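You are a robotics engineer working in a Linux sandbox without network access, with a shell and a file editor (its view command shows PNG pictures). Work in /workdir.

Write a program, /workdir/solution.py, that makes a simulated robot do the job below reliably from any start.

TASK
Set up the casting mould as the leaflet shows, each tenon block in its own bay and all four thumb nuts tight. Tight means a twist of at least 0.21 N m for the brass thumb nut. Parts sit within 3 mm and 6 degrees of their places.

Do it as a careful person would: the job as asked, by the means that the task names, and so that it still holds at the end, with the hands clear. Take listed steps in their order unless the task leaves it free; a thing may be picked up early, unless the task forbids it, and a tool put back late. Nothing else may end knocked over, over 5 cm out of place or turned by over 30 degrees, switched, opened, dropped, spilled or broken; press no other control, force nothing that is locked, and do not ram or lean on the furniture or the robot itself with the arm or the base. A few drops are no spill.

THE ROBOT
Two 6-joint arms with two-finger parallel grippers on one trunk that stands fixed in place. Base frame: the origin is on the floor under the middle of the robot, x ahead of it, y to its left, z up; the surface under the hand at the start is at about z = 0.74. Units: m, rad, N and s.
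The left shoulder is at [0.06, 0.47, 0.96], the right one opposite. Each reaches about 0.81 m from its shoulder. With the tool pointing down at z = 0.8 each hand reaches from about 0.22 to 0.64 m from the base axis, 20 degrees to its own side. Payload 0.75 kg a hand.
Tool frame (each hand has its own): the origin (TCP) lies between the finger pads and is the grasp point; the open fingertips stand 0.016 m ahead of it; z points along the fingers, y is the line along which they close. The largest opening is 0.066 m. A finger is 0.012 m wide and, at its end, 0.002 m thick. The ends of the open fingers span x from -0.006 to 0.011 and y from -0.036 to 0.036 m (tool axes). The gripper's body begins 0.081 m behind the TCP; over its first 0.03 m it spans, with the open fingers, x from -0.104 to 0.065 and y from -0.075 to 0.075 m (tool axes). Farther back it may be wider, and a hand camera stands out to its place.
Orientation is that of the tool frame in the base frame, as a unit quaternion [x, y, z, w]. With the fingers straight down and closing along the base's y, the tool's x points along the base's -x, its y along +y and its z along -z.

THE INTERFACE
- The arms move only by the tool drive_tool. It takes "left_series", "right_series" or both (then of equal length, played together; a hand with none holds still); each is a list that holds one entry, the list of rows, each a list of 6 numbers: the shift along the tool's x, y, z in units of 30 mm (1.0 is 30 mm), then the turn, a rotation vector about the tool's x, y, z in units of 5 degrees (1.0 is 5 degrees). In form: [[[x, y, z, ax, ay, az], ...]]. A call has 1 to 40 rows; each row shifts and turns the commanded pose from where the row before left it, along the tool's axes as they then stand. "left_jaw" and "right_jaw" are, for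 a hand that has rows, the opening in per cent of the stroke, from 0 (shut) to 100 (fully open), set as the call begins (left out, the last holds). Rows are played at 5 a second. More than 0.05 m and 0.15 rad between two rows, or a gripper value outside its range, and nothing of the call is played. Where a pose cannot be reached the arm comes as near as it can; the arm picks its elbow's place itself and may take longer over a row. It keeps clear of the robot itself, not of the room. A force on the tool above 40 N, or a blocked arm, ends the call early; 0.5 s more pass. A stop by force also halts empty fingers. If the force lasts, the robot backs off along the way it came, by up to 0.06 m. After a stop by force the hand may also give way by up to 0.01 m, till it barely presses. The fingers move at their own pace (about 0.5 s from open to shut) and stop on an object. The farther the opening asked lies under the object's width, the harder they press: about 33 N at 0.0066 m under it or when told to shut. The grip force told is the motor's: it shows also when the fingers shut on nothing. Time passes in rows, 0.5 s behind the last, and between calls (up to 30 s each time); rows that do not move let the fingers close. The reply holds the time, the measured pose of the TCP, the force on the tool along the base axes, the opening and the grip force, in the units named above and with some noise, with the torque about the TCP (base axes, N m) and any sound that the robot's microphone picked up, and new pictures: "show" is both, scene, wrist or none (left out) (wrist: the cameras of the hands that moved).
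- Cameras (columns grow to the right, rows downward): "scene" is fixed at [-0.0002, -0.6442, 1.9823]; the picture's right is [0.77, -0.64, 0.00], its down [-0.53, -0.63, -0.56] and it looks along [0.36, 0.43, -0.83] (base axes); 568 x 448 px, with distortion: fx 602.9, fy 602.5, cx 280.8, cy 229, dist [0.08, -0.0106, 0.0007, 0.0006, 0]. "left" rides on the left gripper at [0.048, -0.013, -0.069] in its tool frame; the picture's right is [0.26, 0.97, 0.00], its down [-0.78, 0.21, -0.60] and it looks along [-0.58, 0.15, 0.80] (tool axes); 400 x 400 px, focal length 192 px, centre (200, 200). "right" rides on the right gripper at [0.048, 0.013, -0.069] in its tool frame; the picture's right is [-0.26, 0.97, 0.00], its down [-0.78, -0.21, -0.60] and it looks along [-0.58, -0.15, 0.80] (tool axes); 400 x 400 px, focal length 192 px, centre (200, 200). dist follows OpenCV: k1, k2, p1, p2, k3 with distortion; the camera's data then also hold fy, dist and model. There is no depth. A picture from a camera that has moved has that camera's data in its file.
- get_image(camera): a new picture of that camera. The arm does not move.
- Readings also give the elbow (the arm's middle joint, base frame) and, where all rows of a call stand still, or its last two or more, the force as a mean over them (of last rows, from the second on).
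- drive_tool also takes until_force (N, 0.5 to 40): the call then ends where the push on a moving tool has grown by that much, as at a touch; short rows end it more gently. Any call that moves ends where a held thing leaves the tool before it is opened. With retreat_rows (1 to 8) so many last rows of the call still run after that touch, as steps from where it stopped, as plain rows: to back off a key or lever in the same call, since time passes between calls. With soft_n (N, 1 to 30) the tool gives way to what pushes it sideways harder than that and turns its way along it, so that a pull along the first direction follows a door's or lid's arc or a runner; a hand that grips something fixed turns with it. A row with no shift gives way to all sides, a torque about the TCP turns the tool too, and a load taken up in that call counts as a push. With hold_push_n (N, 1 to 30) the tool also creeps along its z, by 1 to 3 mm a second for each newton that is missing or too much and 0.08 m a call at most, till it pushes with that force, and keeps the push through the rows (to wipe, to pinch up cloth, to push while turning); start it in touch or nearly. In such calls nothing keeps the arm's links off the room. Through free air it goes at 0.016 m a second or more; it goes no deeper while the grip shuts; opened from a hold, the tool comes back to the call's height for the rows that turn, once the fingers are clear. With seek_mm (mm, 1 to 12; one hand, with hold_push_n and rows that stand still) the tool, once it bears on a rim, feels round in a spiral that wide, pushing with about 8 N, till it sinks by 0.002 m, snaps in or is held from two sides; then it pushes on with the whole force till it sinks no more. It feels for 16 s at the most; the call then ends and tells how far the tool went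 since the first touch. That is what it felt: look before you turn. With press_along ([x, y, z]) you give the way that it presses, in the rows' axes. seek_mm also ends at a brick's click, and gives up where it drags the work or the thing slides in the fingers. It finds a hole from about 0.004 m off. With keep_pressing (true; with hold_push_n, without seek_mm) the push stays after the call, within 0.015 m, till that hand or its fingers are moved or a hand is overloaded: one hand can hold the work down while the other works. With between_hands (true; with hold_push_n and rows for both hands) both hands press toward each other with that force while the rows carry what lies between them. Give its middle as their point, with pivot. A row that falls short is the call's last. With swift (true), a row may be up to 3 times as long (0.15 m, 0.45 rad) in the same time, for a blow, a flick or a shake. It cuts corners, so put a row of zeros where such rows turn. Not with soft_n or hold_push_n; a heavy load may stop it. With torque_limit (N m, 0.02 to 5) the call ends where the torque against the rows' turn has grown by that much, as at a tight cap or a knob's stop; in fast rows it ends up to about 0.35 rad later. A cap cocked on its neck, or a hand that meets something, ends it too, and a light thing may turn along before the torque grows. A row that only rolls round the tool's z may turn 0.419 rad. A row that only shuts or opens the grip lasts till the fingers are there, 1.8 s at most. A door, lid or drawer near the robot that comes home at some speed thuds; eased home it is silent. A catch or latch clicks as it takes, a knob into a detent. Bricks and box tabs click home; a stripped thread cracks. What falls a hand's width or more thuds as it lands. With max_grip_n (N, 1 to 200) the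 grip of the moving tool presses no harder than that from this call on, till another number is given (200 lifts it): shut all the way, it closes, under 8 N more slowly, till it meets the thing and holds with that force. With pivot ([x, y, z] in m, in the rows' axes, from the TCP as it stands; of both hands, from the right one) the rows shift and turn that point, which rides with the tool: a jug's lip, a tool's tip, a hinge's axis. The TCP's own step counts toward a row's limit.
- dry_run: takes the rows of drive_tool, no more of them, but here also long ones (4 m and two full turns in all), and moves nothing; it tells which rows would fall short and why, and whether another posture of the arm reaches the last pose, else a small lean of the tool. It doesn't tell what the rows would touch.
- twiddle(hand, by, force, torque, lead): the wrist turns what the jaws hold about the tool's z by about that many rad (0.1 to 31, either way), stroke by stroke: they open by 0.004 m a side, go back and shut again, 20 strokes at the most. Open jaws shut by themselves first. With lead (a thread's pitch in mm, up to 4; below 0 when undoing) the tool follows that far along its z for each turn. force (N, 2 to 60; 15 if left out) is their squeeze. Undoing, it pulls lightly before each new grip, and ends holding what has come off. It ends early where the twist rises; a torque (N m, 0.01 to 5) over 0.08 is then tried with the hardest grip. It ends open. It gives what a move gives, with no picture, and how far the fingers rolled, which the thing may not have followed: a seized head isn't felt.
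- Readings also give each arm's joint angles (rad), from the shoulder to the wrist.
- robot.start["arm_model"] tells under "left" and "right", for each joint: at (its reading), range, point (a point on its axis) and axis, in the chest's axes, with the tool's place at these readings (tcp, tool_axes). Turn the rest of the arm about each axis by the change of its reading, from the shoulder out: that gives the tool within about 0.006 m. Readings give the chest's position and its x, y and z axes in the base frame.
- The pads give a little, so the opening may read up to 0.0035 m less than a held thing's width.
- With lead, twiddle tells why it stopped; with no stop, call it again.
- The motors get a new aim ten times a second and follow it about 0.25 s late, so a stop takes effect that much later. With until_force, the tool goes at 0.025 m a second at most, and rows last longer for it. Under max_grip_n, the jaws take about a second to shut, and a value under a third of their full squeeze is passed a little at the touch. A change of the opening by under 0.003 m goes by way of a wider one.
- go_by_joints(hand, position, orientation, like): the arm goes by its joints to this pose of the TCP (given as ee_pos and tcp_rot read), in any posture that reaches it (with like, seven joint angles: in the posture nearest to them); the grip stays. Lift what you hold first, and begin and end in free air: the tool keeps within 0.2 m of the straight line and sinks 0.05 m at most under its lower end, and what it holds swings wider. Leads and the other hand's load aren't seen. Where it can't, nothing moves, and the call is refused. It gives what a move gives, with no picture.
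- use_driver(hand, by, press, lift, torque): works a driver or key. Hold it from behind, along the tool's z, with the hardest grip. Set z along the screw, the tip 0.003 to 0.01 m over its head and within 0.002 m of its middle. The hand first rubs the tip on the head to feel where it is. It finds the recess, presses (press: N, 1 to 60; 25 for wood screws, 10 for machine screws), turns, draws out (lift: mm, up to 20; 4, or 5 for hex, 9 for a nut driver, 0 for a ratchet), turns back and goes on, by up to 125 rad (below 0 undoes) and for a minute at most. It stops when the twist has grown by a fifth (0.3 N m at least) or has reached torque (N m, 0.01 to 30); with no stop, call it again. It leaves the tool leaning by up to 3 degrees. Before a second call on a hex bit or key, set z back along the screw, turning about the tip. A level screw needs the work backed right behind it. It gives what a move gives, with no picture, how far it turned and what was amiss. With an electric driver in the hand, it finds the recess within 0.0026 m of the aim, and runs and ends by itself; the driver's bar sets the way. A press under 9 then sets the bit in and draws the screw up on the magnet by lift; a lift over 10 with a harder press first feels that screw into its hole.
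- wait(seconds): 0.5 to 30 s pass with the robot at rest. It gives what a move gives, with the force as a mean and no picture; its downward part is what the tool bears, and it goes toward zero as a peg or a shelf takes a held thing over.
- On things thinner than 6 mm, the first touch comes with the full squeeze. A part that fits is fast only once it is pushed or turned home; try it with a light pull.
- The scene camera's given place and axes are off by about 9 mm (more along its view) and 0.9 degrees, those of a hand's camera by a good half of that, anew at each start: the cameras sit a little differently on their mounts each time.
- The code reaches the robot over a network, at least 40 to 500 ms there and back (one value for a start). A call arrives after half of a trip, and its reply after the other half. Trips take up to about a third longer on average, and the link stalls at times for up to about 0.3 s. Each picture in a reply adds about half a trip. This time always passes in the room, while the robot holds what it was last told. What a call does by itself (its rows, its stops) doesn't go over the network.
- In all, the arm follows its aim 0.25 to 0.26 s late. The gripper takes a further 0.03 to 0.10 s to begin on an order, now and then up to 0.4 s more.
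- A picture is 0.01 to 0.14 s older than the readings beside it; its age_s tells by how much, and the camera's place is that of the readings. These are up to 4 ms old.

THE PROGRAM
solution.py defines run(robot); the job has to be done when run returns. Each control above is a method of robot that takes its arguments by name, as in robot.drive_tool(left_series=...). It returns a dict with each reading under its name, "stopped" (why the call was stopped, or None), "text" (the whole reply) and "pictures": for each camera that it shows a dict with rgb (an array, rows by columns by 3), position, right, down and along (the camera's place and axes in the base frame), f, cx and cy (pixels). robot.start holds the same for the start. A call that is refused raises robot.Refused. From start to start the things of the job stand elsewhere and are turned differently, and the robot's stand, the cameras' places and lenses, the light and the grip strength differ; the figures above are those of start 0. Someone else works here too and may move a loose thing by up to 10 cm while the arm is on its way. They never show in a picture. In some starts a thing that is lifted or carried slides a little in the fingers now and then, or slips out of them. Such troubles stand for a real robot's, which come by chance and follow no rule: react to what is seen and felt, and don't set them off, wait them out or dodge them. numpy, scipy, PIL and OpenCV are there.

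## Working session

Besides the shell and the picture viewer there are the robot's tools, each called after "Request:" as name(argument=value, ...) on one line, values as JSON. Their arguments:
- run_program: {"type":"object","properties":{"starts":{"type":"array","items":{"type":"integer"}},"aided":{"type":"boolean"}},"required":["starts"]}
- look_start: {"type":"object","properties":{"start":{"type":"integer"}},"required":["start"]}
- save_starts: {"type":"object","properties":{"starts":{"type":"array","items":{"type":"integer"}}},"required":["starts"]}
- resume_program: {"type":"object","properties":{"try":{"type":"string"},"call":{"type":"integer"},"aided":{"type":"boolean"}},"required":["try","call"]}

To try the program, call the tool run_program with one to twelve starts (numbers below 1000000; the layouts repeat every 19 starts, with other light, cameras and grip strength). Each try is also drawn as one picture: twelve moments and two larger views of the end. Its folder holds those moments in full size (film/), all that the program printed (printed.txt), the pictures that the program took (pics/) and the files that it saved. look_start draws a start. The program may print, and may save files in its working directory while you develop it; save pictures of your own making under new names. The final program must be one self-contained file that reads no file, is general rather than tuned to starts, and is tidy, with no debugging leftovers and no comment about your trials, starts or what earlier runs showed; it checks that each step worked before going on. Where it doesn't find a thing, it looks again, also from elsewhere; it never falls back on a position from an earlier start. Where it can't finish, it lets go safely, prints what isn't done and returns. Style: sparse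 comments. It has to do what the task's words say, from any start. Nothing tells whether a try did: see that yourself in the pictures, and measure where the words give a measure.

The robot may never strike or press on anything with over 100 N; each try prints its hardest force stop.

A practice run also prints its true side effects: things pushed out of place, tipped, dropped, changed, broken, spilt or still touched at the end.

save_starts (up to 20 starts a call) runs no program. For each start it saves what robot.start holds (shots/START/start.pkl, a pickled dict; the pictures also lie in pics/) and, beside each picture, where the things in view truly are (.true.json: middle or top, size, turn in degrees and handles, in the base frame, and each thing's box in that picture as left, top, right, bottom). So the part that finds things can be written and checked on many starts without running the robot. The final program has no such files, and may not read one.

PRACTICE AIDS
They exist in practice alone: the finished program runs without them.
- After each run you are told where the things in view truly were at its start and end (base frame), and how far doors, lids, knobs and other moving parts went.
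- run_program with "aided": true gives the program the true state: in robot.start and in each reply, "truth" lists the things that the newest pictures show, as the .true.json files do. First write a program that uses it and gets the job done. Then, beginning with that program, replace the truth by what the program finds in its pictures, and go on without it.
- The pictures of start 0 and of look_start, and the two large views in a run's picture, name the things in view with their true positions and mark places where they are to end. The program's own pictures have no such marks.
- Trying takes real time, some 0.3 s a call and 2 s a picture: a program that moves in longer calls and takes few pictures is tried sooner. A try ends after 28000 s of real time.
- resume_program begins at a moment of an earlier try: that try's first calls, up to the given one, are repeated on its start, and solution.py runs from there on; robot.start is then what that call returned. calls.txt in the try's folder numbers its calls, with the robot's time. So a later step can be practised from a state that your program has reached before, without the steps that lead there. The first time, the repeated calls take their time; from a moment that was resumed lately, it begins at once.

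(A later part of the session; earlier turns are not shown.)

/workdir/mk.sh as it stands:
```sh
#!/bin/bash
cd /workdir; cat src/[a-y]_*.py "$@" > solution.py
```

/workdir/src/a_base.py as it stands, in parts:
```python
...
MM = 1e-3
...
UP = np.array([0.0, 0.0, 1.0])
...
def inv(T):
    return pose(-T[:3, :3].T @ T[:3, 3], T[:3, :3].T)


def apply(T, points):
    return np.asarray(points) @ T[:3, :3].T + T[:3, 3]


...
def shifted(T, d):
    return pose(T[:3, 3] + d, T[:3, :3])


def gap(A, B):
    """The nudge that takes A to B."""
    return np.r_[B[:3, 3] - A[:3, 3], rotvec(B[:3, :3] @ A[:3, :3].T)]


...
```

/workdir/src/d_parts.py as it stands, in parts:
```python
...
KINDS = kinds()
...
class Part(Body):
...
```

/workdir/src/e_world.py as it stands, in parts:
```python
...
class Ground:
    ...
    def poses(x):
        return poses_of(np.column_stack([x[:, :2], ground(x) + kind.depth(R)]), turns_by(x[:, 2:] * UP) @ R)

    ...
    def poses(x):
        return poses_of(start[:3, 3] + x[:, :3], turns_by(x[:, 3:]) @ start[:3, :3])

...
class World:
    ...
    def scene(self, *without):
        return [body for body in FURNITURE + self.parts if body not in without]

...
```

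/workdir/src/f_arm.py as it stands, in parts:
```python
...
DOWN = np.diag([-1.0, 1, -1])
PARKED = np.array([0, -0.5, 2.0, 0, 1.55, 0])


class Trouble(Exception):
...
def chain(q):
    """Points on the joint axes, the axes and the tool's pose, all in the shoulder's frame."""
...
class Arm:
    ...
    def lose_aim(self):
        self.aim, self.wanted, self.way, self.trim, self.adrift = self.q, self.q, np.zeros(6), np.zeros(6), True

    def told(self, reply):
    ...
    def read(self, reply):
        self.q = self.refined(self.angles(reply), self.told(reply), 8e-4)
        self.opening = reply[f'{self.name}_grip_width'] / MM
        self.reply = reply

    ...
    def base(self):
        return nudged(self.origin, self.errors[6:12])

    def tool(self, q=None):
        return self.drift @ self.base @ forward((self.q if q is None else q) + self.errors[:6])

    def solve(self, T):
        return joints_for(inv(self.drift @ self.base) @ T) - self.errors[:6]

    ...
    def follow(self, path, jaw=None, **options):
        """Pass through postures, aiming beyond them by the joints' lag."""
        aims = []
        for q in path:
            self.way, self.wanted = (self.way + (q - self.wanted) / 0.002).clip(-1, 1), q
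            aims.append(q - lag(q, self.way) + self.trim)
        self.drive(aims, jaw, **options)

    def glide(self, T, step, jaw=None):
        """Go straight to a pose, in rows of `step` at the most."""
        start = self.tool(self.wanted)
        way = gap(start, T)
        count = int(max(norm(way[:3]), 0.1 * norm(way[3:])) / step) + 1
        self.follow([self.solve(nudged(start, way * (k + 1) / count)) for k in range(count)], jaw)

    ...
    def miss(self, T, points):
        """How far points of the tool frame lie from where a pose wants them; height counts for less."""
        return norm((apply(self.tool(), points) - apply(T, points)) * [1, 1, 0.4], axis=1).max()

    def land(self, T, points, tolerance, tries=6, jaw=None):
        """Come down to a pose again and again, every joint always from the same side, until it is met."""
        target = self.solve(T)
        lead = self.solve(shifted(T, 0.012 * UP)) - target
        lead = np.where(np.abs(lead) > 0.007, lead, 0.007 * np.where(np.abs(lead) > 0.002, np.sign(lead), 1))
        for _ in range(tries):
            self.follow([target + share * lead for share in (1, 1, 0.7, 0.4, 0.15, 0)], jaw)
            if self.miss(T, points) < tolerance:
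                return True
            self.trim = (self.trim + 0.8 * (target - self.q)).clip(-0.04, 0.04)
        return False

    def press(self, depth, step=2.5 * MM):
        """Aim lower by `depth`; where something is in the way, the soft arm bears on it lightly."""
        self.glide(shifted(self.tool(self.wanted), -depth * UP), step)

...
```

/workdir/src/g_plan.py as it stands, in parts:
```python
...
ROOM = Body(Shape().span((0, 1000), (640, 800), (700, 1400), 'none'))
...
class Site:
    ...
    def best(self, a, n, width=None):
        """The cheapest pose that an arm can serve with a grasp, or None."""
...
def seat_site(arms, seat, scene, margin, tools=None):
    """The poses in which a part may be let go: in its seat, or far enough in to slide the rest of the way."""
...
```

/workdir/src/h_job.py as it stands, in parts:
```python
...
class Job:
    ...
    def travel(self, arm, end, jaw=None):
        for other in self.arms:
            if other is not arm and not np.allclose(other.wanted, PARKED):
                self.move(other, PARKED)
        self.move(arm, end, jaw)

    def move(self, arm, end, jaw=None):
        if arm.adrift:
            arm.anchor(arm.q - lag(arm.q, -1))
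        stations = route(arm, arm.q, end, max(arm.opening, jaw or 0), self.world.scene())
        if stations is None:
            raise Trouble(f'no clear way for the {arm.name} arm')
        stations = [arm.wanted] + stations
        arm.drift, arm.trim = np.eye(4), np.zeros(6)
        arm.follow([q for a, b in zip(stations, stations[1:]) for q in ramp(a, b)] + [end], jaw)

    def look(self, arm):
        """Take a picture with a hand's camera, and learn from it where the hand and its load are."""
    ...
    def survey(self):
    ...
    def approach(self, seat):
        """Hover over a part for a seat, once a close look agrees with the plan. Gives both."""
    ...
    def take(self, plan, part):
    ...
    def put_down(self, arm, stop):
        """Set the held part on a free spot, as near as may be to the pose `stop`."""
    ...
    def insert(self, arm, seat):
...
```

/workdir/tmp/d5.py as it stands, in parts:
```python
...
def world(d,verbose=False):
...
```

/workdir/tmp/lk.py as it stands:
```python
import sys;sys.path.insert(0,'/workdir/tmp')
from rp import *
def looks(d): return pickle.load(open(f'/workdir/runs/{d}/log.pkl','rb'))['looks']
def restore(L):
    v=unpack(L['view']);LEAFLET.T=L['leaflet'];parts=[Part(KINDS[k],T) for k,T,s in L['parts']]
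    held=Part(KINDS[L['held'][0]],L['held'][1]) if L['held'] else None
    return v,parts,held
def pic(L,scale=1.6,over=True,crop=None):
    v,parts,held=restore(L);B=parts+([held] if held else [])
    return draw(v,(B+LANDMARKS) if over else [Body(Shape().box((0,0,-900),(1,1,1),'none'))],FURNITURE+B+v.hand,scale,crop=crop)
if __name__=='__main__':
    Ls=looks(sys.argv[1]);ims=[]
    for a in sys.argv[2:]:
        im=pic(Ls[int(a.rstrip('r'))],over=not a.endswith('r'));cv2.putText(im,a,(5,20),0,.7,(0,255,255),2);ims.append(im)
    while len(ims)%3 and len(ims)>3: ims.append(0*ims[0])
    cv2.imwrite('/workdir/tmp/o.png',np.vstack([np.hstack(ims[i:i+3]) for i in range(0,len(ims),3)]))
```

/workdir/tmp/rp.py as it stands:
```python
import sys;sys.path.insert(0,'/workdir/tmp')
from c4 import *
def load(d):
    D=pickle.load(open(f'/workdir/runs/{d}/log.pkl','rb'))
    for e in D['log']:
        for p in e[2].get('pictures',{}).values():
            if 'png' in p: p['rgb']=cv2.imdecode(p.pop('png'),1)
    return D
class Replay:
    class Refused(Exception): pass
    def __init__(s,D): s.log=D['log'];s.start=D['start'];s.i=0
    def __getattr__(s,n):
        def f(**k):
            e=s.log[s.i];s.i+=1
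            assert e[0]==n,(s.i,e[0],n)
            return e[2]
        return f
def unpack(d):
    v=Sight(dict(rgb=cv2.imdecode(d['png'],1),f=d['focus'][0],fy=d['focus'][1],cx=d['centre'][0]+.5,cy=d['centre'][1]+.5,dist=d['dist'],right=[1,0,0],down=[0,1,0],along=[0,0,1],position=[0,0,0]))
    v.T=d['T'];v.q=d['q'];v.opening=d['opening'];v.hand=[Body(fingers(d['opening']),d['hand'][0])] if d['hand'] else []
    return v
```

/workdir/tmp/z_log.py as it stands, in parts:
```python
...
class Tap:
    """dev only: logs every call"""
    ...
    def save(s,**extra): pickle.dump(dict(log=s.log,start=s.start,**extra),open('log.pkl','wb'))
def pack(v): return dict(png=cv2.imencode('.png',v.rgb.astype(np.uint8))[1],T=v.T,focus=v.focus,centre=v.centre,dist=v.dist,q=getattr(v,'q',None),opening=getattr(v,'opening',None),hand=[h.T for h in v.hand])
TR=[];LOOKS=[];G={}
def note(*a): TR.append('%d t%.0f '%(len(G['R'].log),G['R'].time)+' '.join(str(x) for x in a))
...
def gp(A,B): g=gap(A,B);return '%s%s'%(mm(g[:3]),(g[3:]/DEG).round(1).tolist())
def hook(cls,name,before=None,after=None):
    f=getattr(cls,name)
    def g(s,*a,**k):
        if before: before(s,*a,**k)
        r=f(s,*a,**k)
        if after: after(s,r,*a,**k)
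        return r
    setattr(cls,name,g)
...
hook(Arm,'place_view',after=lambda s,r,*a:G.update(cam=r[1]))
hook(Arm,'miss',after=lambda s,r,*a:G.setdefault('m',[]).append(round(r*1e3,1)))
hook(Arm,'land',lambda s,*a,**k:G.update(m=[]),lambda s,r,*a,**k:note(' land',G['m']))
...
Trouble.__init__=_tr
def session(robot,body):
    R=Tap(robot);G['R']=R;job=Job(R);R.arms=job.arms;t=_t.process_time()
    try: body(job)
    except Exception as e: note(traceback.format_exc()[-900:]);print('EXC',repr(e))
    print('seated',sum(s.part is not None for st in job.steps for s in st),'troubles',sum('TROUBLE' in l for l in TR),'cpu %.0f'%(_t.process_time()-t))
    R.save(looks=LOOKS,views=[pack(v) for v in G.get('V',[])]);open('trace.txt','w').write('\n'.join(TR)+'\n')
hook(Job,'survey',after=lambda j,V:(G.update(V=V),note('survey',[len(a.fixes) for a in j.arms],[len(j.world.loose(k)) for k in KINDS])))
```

View /workdir/tmp/o.png

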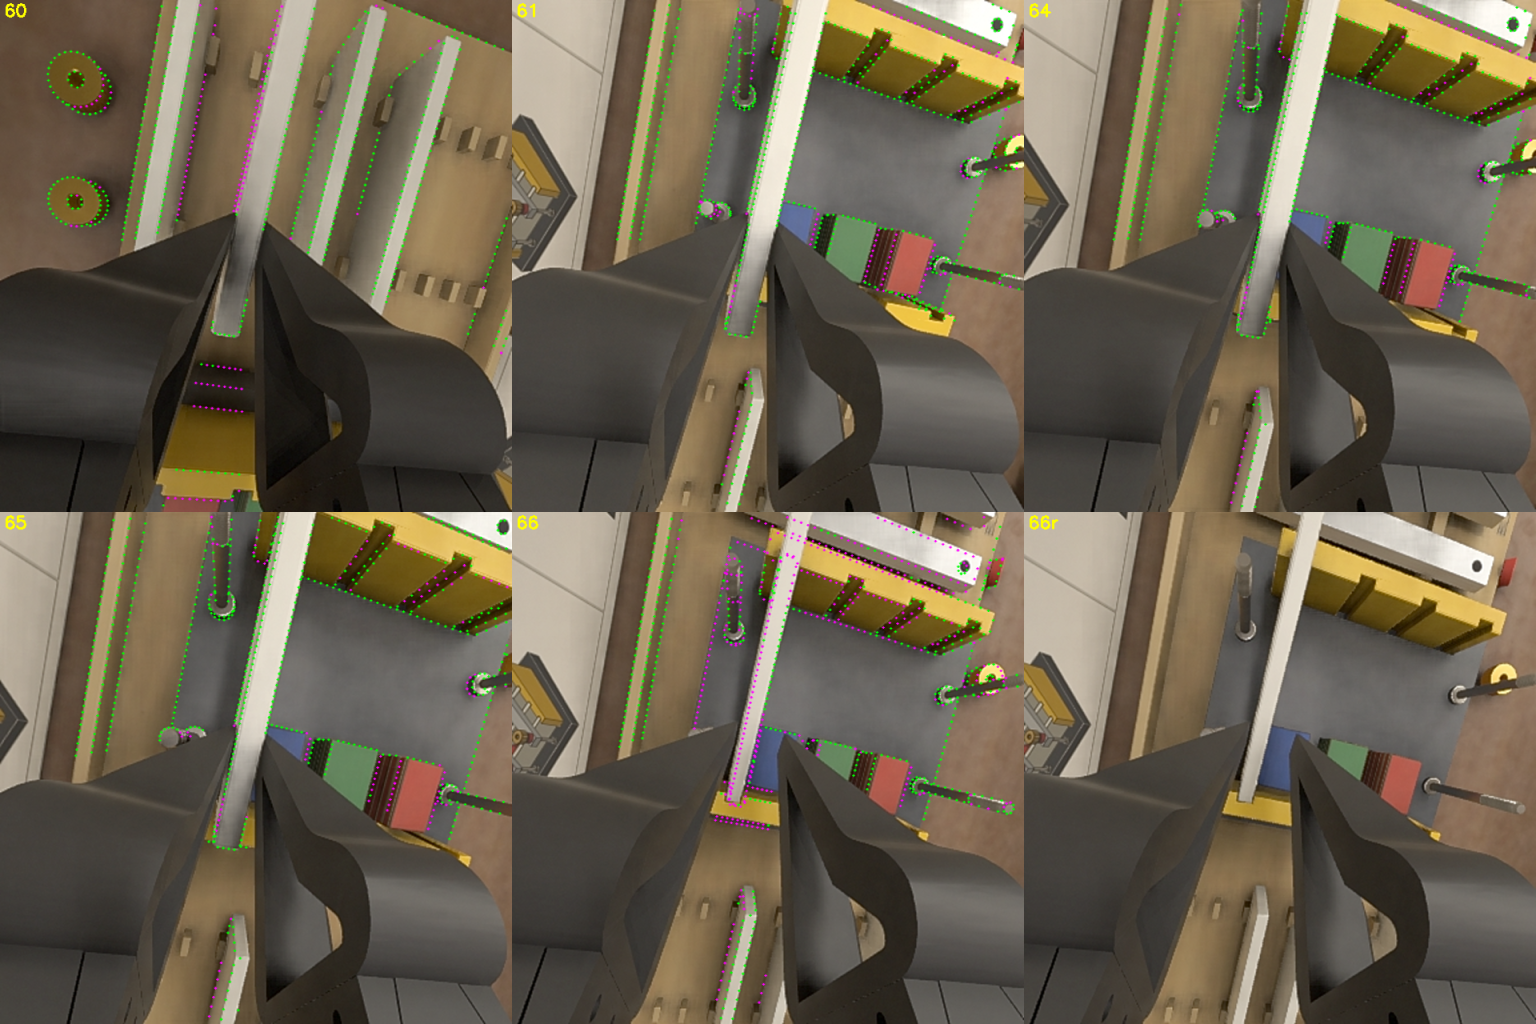

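```bash
cd /workdir && python3 - <<'E'
import pickle,numpy as np
np.set_printoptions(suppress=True,linewidth=200,precision=1)
o=pickle.load(open('runs/014_start3/out.pkl','rb'))
for r in o:
    if r[0] in('ease','kick','decay','step1'): print(r[0],r[1]*1e3,r[2]*1e3)
E
```

```text
ease [-3.4 -1.2 -4.1  6.   6.3 -6.5] [-5.5  4.4  5.1 -0.  -1.   0.9]
ease [-3.5 -0.4 -4.1  9.6  5.6 -9.7] [-5.7  3.2  7.4  2.8 -0.2  3.3]
ease [ -2.3   1.1  -3.1   7.    6.7 -10.4] [-1.   0.7  8.3 -1.2 -0.2  9.9]
ease [-1.9  0.9 -3.8 10.9  7.8 -7.7] [-1.7  6.   0.9  1.5  5.7  6.3]
ease [-2.9  0.2 -5.3 11.2  9.  -9.7] [-3.6  7.1  3.6  1.   3.   6.3]
ease [-2.6  0.2 -4.1  9.4 12.3 -6.2] [-2.2  7.7 -2.1 -2.9  9.3  5.9]
ease [-2.4 -0.6 -3.6  8.9  9.  -7.8] [-3.4  7.7 -3.3 -0.8  7.9  5.5]
ease [-2.7 -1.2 -4.4 11.9  9.6 -5.9] [-5.4 11.3 -7.3  1.7 11.1  1. ]
ease [-1.  -0.2 -4.8 15.4 11.2 -8.6] [ -2.5  16.5 -16.    2.   17.6   7.3]
kick [ -2.5  -0.6  -5.7  14.4  12.9 -14.9] [-3.6 14.3 -9.  -0.9 13.  13. ]
kick [ -2.8  -1.6  -4.7  12.9  11.6 -16.2] [ -5.2  13.5 -10.6  -1.2  13.4  12.8]
kick [ -3.5  -0.9  -5.   12.6  14.8 -17.4] [-4.3 11.4 -6.  -4.1 12.7 15.8]
kick [ -2.9  -0.1  -4.5  11.8  13.4 -16.5] [-2.6  9.4 -3.8 -3.8 10.9 16.4]
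kick [ -1.8   0.   -3.6  10.4  10.6 -19.5] [-1.1  8.6 -5.1 -3.7  9.6 20.8]
kick [ -3.4  -0.5  -5.8  13.4  13.8 -15.2] [-4.3 11.5 -3.5 -2.2 10.2 12.8]
kick [ -2.3  -1.1  -4.6  12.7  10.9 -17.6] [-4.  12.8 -9.6 -1.2 12.2 15.3]
kick [ -3.7  -0.6  -5.8  13.2  13.7 -15.5] [-4.7 11.  -2.6 -2.2  9.6 12.6]
kick [ -2.2  -0.5  -4.1  12.6  12.6 -15.6] [-2.7 11.9 -9.8 -2.5 14.5 15.4]
decay [ -4.1   2.8 -13.   23.7  27.4 -11. ] [-0.3 22.7 -1.  -4.1 13.4 13.4]
decay [ -3.7   2.3 -12.9  19.7  24.8  -9.5] [-0.  21.6  1.  -4.9  8.1 12. ]
decay [ -4.3   2.6 -15.6  23.7  28.2 -15. ] [-0.3 26.2  1.2 -5.1  7.9 17.4]
decay [ -3.4   2.9 -14.   23.6  28.1  -7.7] [ 0.8 26.3 -4.5 -4.2 14.  11.4]
decay [ -4.1   0.  -14.9  22.   26.7 -16.5] [-3.4 30.9 -9.7 -5.4 11.9 16.2]
decay [ -2.4   1.6 -13.6  24.1  25.4 -16.7] [  0.   30.4 -13.3  -3.5  16.2  19.7]
decay [ -3.    2.  -14.6  25.   29.5 -13.2] [  0.3  31.5 -12.4  -5.2  18.1  17.1]
decay [ -3.5   1.6 -13.4  21.9  26.4 -11.2] [-0.9 26.6 -6.9 -4.7 13.5 13.2]
decay [ -1.    1.5 -12.4  21.5  21.1 -13.5] [  1.1  29.7 -15.6  -1.9  14.7  16.8]
step1 [ -3.4   1.5  -7.9  20.   21.1 -11.2] [-2.2 17.6 -8.4 -2.4 19.  11.7]
step1 [ -3.3   1.   -8.3  18.   19.9 -15.8] [-2.8 18.5 -8.5 -3.6 15.5 15.8]
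step1 [ -3.1   1.2  -8.4  16.2  21.4 -13.9] [ -2.2  19.7 -10.5  -6.   16.3  15.4]
step1 [ -3.    1.6  -8.5  16.5  22.4 -17.6] [ -1.6  20.9 -12.5  -7.4  17.6  20.3]
step1 [ -2.8   1.9  -9.1  16.1  22.2 -15.5] [ -1.6  22.2 -12.8  -7.1  16.4  18. ]
step1 [ -3.7   3.  -10.7  19.5  25.8 -15.2] [ -1.7  23.3 -10.1  -6.9  17.5  17.6]
step1 [ -3.3   3.2 -10.6  20.   25.2 -13.6] [ -2.   24.8 -13.1  -5.8  19.1  15.5]
step1 [ -3.3   3.7 -11.4  21.3  24.4 -13.8] [ -2.4  25.9 -12.2  -3.9  17.5  14.6]
step1 [ -2.7   4.2 -11.4  19.8  24.3 -15.3] [ -1.   26.5 -13.1  -5.6  16.4  17.9]
step1 [ -2.8   4.8 -13.1  18.2  25.2 -11.3] [-0.3 27.8 -9.7 -6.8 11.6 14.5]
step1 [ -2.6   5.1 -13.   19.2  24.8 -11.8] [ -0.7  28.8 -11.9  -5.6  13.2  14.4]
step1 [ -2.3   5.7 -12.8  21.9  23.  -11.6] [ -1.1  29.2 -13.   -2.   14.5  12.7]
step1 [ -3.1   5.6 -13.6  21.   26.2 -13.6] [ -1.6  30.4 -12.8  -5.4  14.7  15.4]
step1 [ -2.9   5.9 -13.7  22.1  25.  -13. ] [ -2.3  31.3 -14.2  -3.4  15.1  13.4]
step1 [ -3.3   6.4 -14.2  24.   26.9 -19. ] [ -2.3  32.1 -14.1  -4.5  16.4  19.9]
step1 [ -3.1   6.7 -14.2  23.4  28.  -19.2] [ -0.6  30.8 -11.9  -6.1  15.8  22.3]
step1 [ -3.1   6.8 -14.1  23.6  27.9 -18.3] [ -0.1  29.7 -10.3  -5.7  15.3  21.9]
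step1 [ -2.8   6.6 -14.6  19.8  26.  -10.6] [ 0.6 28.4 -5.8 -5.8  8.8 14.2]
step1 [ -3.    7.3 -14.6  23.8  26.6 -13.1] [ 1.2 27.2 -3.8 -3.7 10.9 16.7]
step1 [ -2.4   6.4 -12.4  21.3  27.1 -11.4] [ 1.9 26.3 -9.6 -6.2 16.3 17.1]
step1 [ -2.2   6.3 -12.2  21.6  26.6 -15.3] [ 2.6 25.5 -9.  -6.4 16.  21.8]
step1 [ -2.    6.5 -12.1  20.8  26.4  -7. ] [ 3.3 24.4 -7.2 -5.5 15.3 13.7]
step1 [ -2.1   6.2 -11.9  21.   25.3  -5.6] [ 2.9 23.2 -5.6 -4.1 14.4 11.3]
step1 [ -2.1   6.1 -11.8  21.7  24.7 -11.1] [ 3.4 22.2 -4.  -4.2 13.3 17.4]
step1 [ -2.3   5.8 -11.8  20.6  26.1 -11.8] [ 3.9 21.4 -2.6 -6.3 12.8 19.2]
step1 [ -2.3   5.5 -11.8  20.4  25.1  -9.9] [ 3.8 20.4 -0.8 -5.3 11.3 16.7]
step1 [ -2.4   5.1 -11.6  19.9  24.4  -6.5] [ 3.5 19.5  0.2 -4.5 10.6 12.7]
step1 [ -2.4   4.9 -11.4  22.4  22.3 -14.7] [ 3.1 18.5  1.9 -2.3  9.5 19.7]
step1 [ -2.3   4.7 -11.1  19.4  22.9  -7. ] [ 3.9 17.   3.5 -3.9  8.4 13.2]
step1 [-1.6  3.5 -9.9 17.3 18.9 -7.3] [ 3.3 16.7  0.6 -2.5  7.3 12.3]
```

```bash
cd /workdir && python3 - <<'E'
import re
p='src/f_arm.py';s=open(p).read()
s=s.replace("PARKED = np.array([0, -0.5, 2.0, 0, 1.55, 0])\n","PARKED = np.array([0, -0.5, 2.0, 0, 1.55, 0])\nSOFTNESS = np.array([0, 1.0, 1.1, 0, 6.0, 0])\n")
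s=s.replace("""        self.aim, self.wanted, self.way, self.trim, self.adrift = self.q, self.q, np.zeros(6), np.zeros(6), True
""","""        self.aim, self.wanted, self.way, self.adrift = self.q, self.q, np.zeros(6), True
        self.trim, self.landings = np.zeros(6), 0
""")
a=s.index("    def land(self");b=s.index("    def press(self")
s=s[:a]+'''    def give(self, T, point):
        """The way in which the aim must pass a blocked point for the soft arm to press it straight down."""
        points, axes, _ = chain(self.solve(T))
        levers = np.cross(axes, apply(inv(self.base), point) - points) @ self.base[:3, :3].T
        way = levers.T @ (SOFTNESS * levers[:, 2])
        return -way / way[2]

    def descend(self, T, way=-UP, beyond=0.0, jaw=None):
        """Come down to a pose from a little above it, every joint always from the same side."""
        target = self.solve(T)
        lead = self.solve(shifted(T, -0.01 * way)) - target
        extra = np.where(np.abs(lead) < 0.007, np.where(lead < -0.002, -0.007, 0.007) - lead, 0)
        path = [target + share * lead + early * extra
                for share, early in ((1, 1), (1, 1), (0.7, 0.3), (0.4, 0), (0.17, 0), (0, 0))]
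        self.follow(path + [self.solve(shifted(T, share * beyond * way)) for share in (0.5, 1) if beyond], jaw)

    def correct(self, T):
        """Trim the aim toward a pose; the landings scatter, so each one counts for less than the last."""
        self.landings += 1
        self.trim = (self.trim + max(1 / self.landings, 0.35) * (self.solve(T) - self.q)).clip(-0.04, 0.04)

    def land(self, T, points, tolerance, tries=6, jaw=None, way=-UP):
        """Descend to a pose in free air again and again, until it is met."""
        for _ in range(tries):
            self.descend(T, way, jaw=jaw)
            if self.miss(T, points) < tolerance:
                return True
            self.correct(T)
        return False

'''+s[b:]
open(p,'w').write(s)
p='src/h_job.py';s=open(p).read()
s=s.replace("arm.drift, arm.trim = np.eye(4), np.zeros(6)","arm.drift, arm.trim, arm.landings = np.eye(4), np.zeros(6), 0")
open(p,'w').write(s)
p='tmp/z_log.py';s=open(p).read()
s=s.replace("append(round(r*1e3,1))","append(float(round(r*1e3,1)))")
a=s.index("def session(");b=s.index("hook(Job,'survey'")
s=s[:a]+'''SNAPS={};RESUME=None
def pk(p): return dict(kind=KINDS.index(p.kind),**{k:v for k,v in p.__dict__.items() if k not in('kind','shape','views','seat')})
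def snap(job,name=''):
    seats=[s for st in job.steps for s in st];P=job.world.parts
    SNAPS[len(G['R'].log)]=pickle.dumps(dict(name=name,leaflet=LEAFLET.T,room=ROOM.T,parts=[pk(p) for p in P],seats=[({k:v for k,v in s.__dict__.items() if k not in('kind','part')},P.index(s.part) if s.part in P else None) for s in seats],
        arms=[{**{k:v for k,v in a.__dict__.items() if k not in('robot','held','reply','other','view')},'held':a.held and pk(a.held)} for a in job.arms],start={k:v for k,v in G['R'].start.items() if k!='pictures'},cams={n:{**p,'rgb':np.zeros((2,2,3),np.uint8)} for n,p in G['R'].start['pictures'].items()}))
    note('SNAP',name)
def up(d):
    p=Part(KINDS[d['kind']],d['T']);p.__dict__.update({k:v for k,v in d.items() if k!='kind'});return p
def unsnap(job,S):
    LEAFLET.T,ROOM.T=S['leaflet'],S['room'];job.world.parts=P=[up(d) for d in S['parts']]
    for s,(d,k) in zip([s for st in job.steps for s in st],S['seats']):
        s.__dict__.update({a:b for a,b in d.items() if a not in('entry',)})
        if k is not None: s.part=P[k];P[k].seat=s
    for a,d in zip(job.arms,S['arms']): a.__dict__.update(d);a.held=d['held'] and up(d['held'])
def session(robot,body):
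    R=Tap(robot);G['R']=R
    if RESUME:
        S=pickle.loads(RESUME);R.start={**S['start'],'pictures':S['cams']}
    job=Job(R);R.arms=job.arms;t=_t.process_time()
    if RESUME: unsnap(job,S)
    try: body(job)
    except Exception as e: note(traceback.format_exc()[-900:]);print('EXC',repr(e))
    print('seated',sum(s.part is not None for st in job.steps for s in st),'troubles',sum('TROUBLE' in l for l in TR),'cpu %.0f'%(_t.process_time()-t))
    R.save(looks=LOOKS,views=[pack(v) for v in G.get('V',[])]);open('trace.txt','w').write('\\n'.join(TR)+'\\n');pickle.dump(SNAPS,open('snaps.pkl','wb'))
'''+s[b:]
open(p,'w').write(s)
open('tmp/res.py','w').write('''import pickle,sys,base64,zlib
S=pickle.load(open(f'/workdir/runs/{sys.argv[1]}/snaps.pkl','rb'))
open('/workdir/tmp/r.py','w').write('import base64,zlib\\nRESUME=zlib.decompress(base64.b64decode(%r))\\n'%base64.b64encode(zlib.compress(S[int(sys.argv[2])])))
''')
E
cat > tmp/t4.py <<'E'
def body(job):
    job.survey();seat=job.steps[5][3]
    while True:
        plan,part=job.approach(seat);job.take(plan,part)
        if plan.direct: break
        job.put_down(plan.arm,plan.stop)
    arm=plan.arm
    site = seat_site([arm], seat, job.world.scene(), 0.4 * MM, inv(arm.grip)[None]);k=site.best(0,0,arm.width)
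    goal=shifted(site.poses[k],seat.entry*UP)
    job.travel(arm,arm.solve(shifted(goal,.022*UP)@inv(arm.grip)));job.look(arm)
    foot=goal[:3,3]-.008*UP;way=arm.give(goal@inv(arm.grip),foot);note('way',way)
    pts=apply(arm.grip,[[0,0,-.008]])
    arm.land(shifted(goal,-.009*way)@inv(arm.grip),pts,0,1,way=way)
    arm.land(shifted(goal,-.005*way)@inv(arm.grip),pts,0,1,way=way);job.look(arm)
    for n in range(16):
        arm.descend(goal@inv(arm.grip),way,.005)
        g=gap(goal,arm.tool()@arm.grip);note('peck',gp(goal,arm.tool()@arm.grip),arm.reply[arm.name+'_wrist_force'])
        if g[2]<-.002 or n%4==3: job.look(arm);note('seen',gp(goal,arm.tool()@arm.grip));snap(job)
        if g[2]<-.002: break
        arm.correct(shifted(arm.tool(),-g[:3]*[1,1,0]))
    for n in range(3):
        arm.glide(shifted(arm.tool(arm.wanted),.004*way),.002);job.look(arm);note('deeper',gp(goal,arm.tool()@arm.grip),arm.reply[arm.name+'_wrist_force']);snap(job)
    print('\n'.join(TR[-32:]))
def run(robot): session(robot,body)
E
./mk.sh tmp/z_log.py tmp/t4.py
```

```text
(no output)
```

Request:
run_program(starts=[3,0])

```text
start 3: the program ran to its end; ended at 87 s after 62 calls; force stops 0; side effects: mould nut is still touched; picture: runs/015_start3/film.png
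truly, at the start (base frame, m): red tenon block middle [0.497, -0.4, 0.756], turned 165.0 degrees; green tenon block middle [0.31, -0.202, 0.756], turned -18.0 degrees; blue tenon block middle [0.349, -0.338, 0.762], turned 165.0 degrees; yellow end wall middle [0.581, 0.277, 0.775], turned -90.0 degrees; yellow end wall middle [0.628, 0.277, 0.775], turned -90.0 degrees; white bay wall middle [0.397, 0.277, 0.773], turned -90.0 degrees; white bay wall middle [0.442, 0.277, 0.773], turned -90.0 degrees; white bay wall middle [0.487, 0.277, 0.773], turned -90.0 degrees; white bay wall middle [0.532, 0.277, 0.773], turned -90.0 degrees; aluminium clamp bar middle [0.51, -0.127, 0.768], turned -90.0 degrees; aluminium clamp bar middle [0.51, -0.183, 0.768], turned -90.0 degrees; thick red washer middle [0.363, -0.153, 0.751], turned 21.0 degrees; thick red washer middle [0.412, -0.356, 0.756], turned -108.0 degrees; thick red washer middle [0.49, -0.325, 0.756], turned -70.0 degrees; thick red washer middle [0.337, -0.277, 0.744], turned -117.0 degrees; brass thumb nut middle [0.338, -0.055, 0.748], turned 172.0 degrees
truly, at the end (base frame, m): red tenon block middle [0.497, -0.4, 0.756], turned 165.0 degrees; green tenon block middle [0.31, -0.202, 0.756], turned -18.0 degrees; blue tenon block middle [0.348, -0.337, 0.762], turned 165.0 degrees; yellow end wall middle [0.581, 0.277, 0.775], turned -90.0 degrees; yellow end wall middle [0.628, 0.277, 0.775], turned -90.0 degrees; white bay wall middle [0.397, 0.277, 0.773], turned -90.0 degrees; white bay wall middle [0.442, 0.277, 0.773], turned -90.0 degrees; white bay wall middle [0.487, 0.277, 0.773], turned -90.0 degrees; white bay wall middle [0.532, 0.277, 0.773], turned -90.0 degrees; aluminium clamp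 bar middle [0.51, -0.127, 0.768], turned -90.0 degrees; aluminium clamp bar middle [0.51, -0.183, 0.768], turned -90.0 degrees; thick red washer middle [0.363, -0.153, 0.751], turned 21.0 degrees; thick red washer middle [0.412, -0.356, 0.756], turned -108.0 degrees; thick red washer middle [0.49, -0.325, 0.756], turned -70.0 degrees; thick red washer middle [0.337, -0.277, 0.744], turned -117.0 degrees; brass thumb nut middle [0.396, -0.023, 0.86], turned 165.0 degrees
40 t50 survey [9, 9] [1, 1, 1, 2, 4, 2, 4, 4]
40 t50 plan thumb nut [-157.0, -77.0, -4.0] tilt0 right c0.0 lean0 [-0.0, 0.0, 2.0] direct
42 t63  look#0 cam0.47 drift [0.1, -0.1, 0.1]
42 t63  confirm True fit0.53 [0.3, 0.1, -0.0][0.0, -0.0, -0.0]
45 t68  land [2.9, 2.2, 1.2]
49 t73  look#1 cam0.50 drift [-0.2, 0.0, 0.1] held0.46 [-0.7, -0.4, 0.6][0.0, -0.1, -0.0] at [-155.9, -75.5, 38.0] w29.3
49 t73  taken [0.1, -0.4, 1.1][0.0, 0.2, 0.1]
51 t76  look#2 cam0.57 drift [-0.2, 0.1, 0.2] held0.54 [-1.1, -0.2, 2.1][-0.2, -0.5, 0.0] at [-93.4, -43.1, 124.7] w29.3
51 t76 way [-0.21 -0.28 -1.  ]
52 t78  land [4.4]
53 t80  land [0.3]
54 t80  look#3 cam0.58 drift [-0.2, 0.2, -0.1] held0.53 [0.0, -0.0, 0.1][-0.1, 0.0, -0.0] at [-95.4, -40.2, 112.2] w29.3
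55 t83 peck [-1.0, -1.3, -2.5][0.3, -0.3, 0.0] [16.9, 20.8, -0.9]
56 t83  look#4 cam0.57 drift [-0.1, -0.0, 0.2] held0.54 [0.0, 0.0, 0.1][0.0, -0.6, 0.0] at [-97.2, -43.3, 105.6] w29.3
56 t83 seen [-1.2, -1.3, -2.3][0.6, -0.7, 0.1]
56 t83 SNAP 
58 t84  look#5 cam0.57 drift [-0.1, 0.1, 0.0] held0.54 [0.0, -0.0, 0.1][0.0, -0.0, 0.0] at [-97.2, -43.4, 105.6] w29.3
58 t84 deeper [-1.2, -1.4, -2.4][0.9, -0.9, 0.1] [15.3, 19.8, 1.9]
58 t84 SNAP 
60 t86  look#6 cam0.57 drift [-0.3, -0.0, 0.1] held0.55 [0.0, -0.0, 0.0][0.0, -0.1, 0.0] at [-97.2, -43.4, 105.6] w29.3
60 t86 deeper [-1.2, -1.4, -2.4][1.4, -1.3, 0.1] [13.8, 17.3, 3.8]
60 t86 SNAP 
62 t87  look#7 cam0.56 drift [-0.1, -0.1, 0.1] held0.55 [-0.0, -0.0, 0.1][-0.0, -0.1, 0.0] at [-97.3, -43.5, 105.5] w29.3
62 t87 deeper [-1.3, -1.5, -2.5][2.0, -1.8, 0.2] [12.9, 17.8, 4.4]
62 t87 SNAP 
seated 0 troubles 0 cpu 13

start 0: the program ran to its end; ended at 87 s after 61 calls; force stops 0; side effects: mould nut is still touched; picture: runs/015_start0/film.png
truly, at the start (base frame, m): red tenon block middle [0.364, -0.402, 0.756], turned -94.0 degrees; green tenon block middle [0.306, -0.285, 0.756], turned -5.0 degrees; blue tenon block middle [0.551, -0.379, 0.762], turned -38.0 degrees; yellow end wall middle [0.691, 0.346, 0.763], turned -97.0 degrees; yellow end wall middle [0.628, 0.277, 0.775], turned -90.0 degrees; white bay wall middle [0.397, 0.277, 0.773], turned -90.0 degrees; white bay wall middle [0.442, 0.277, 0.773], turned -90.0 degrees; white bay wall middle [0.487, 0.277, 0.773], turned -90.0 degrees; white bay wall middle [0.532, 0.277, 0.773], turned -90.0 degrees; aluminium clamp bar middle [0.51, -0.127, 0.768], turned -90.0 degrees; aluminium clamp bar middle [0.51, -0.183, 0.768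], turned -90.0 degrees; thick red washer middle [0.54, -0.438, 0.744], turned -108.0 degrees; thick red washer middle [0.581, -0.305, 0.756], turned -110.0 degrees; thick red washer middle [0.729, -0.251, 0.744], turned -62.0 degrees; thick red washer middle [0.754, -0.343, 0.744], turned -60.0 degrees; brass thumb nut middle [0.686, -0.32, 0.748], turned -171.0 degrees
truly, at the end (base frame, m): red tenon block middle [0.364, -0.402, 0.756], turned -94.0 degrees; green tenon block middle [0.306, -0.285, 0.756], turned -5.0 degrees; blue tenon block middle [0.551, -0.379, 0.762], turned -38.0 degrees; yellow end wall middle [0.691, 0.346, 0.763], turned -97.0 degrees; yellow end wall middle [0.628, 0.277, 0.775], turned -90.0 degrees; white bay wall middle [0.397, 0.277, 0.773], turned -90.0 degrees; white bay wall middle [0.442, 0.277, 0.773], turned -90.0 degrees; white bay wall middle [0.487, 0.277, 0.773], turned -90.0 degrees; white bay wall middle [0.532, 0.277, 0.773], turned -90.0 degrees; aluminium clamp bar middle [0.51, -0.127, 0.768], turned -90.0 degrees; aluminium clamp bar middle [0.51, -0.183, 0.768], turned -90.0 degrees; thick red washer middle [0.54, -0.438, 0.744], turned -108.0 degrees; thick red washer middle [0.581, -0.305, 0.756], turned -110.0 degrees; thick red washer middle [0.729, -0.251, 0.744], turned -62.0 degrees; thick red washer middle [0.754, -0.343, 0.744], turned -60.0 degrees; brass thumb nut middle [0.686, -0.32, 0.748], turned -171.0 degrees
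40 t50 survey [9, 9] [1, 1, 1, 1, 4, 2, 4, 4]
40 t50 plan thumb nut [-178.0, -32.0, -4.0] tilt0 right c0.0 lean5 [-0.0, -0.0, 2.0] direct
42 t64  look#0 cam0.54 drift [0.2, 0.0, -0.3]
42 t64  confirm True fit0.55 [0.3, 0.0, -0.1][-0.0, 0.0, -0.0]
44 t68  land [1.4, 0.9]
48 t73  look#1 cam0.53 drift [0.2, -0.0, -0.2] held0.56 [-1.5, -0.1, 0.3][-0.0, -0.3, 0.0] at [-177.5, -32.9, 37.7] w28.3
48 t73  taken [-2.0, -0.1, 0.3][0.0, -0.8, 0.6]
50 t76  look#2 cam0.56 drift [-0.0, 0.1, 0.1] held0.57 [-0.1, -0.1, 0.1][0.0, -0.1, -0.0] at [-92.7, -44.7, 129.2] w28.3
50 t76 way [-0.25 -0.33 -1.  ]
51 t78  land [3.1]
52 t80  land [0.9]
53 t80  look#3 cam0.57 drift [-0.1, 0.0, 0.1] held0.57 [-0.0, 0.0, 0.0][-0.0, -0.0, 0.0] at [-95.5, -40.7, 112.5] w28.3
54 t82 peck [-0.4, -0.3, -2.3][0.6, -0.1, 0.2] [12.9, 17.3, -1.2]
55 t82  look#4 cam0.55 drift [-0.2, -0.0, 0.2] held0.58 [0.0, 0.0, 0.0][0.0, 0.0, -0.0] at [-96.3, -42.2, 105.9] w28.3
55 t82 seen [-0.3, -0.2, -2.0][0.6, -0.1, 0.1]
55 t82 SNAP 
57 t84  look#5 cam0.55 drift [-0.0, 0.1, 0.2] held0.57 [0.0, 0.0, 0.1][0.0, 0.0, -0.0] at [-96.2, -42.3, 105.7] w28.3
57 t84 deeper [-0.2, -0.3, -2.3][1.0, -0.5, 0.1] [15.3, 20.9, 0.4]
57 t84 SNAP 
59 t85  look#6 cam0.55 drift [0.0, 0.2, 0.1] held0.57 [-0.0, 0.0, -0.0][-0.0, -0.0, 0.0] at [-96.2, -42.3, 105.7] w28.3
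59 t85 deeper [-0.2, -0.3, -2.3][1.4, -0.7, 0.1] [14.1, 18.3, 2.7]
59 t85 SNAP 
61 t87  look#7 cam0.53 drift [0.1, 0.2, 0.0] held0.58 [0.0, 0.0, -0.1][-0.0, 0.0, 0.0] at [-96.2, -42.4, 105.6] w28.3
61 t87 deeper [-0.2, -0.4, -2.4][1.9, -1.1, 0.2] [14.4, 18.1, 5.5]
61 t87 SNAP 
seated 0 troubles 0 cpu 14
```

```bash
cd /workdir && export OPENBLAS_NUM_THREADS=1 && cat > tmp/q4.py <<'E'
import sys;sys.path.insert(0,'/workdir/tmp')
from lk import *
ims=[]
for d in ('015_start3','015_start0'):
    Ls=looks(d)
    ims.append(np.hstack([pic(Ls[k],3.4,o,(130,100,150,150)) for k,o in ((2,0),(2,1),(7,1))]))
cv2.imwrite('tmp/o.png',np.vstack(ims))
E
python3 tmp/q4.py; ls runs/015_start3 runs/015_start3/film
```

```text
runs/015_start3:
calls.txt
film
film.png
log.pkl
pics
printed.txt
snaps.pkl
solution.py
trace.txt

runs/015_start3/film:
00_0s.png
01_4s.png
02_10s.png
03_21s.png
04_29s.png
05_36s.png
06_42s.png
07_47s.png
08_63s.png
09_76s.png
10_83s.png
11_87s.png
```

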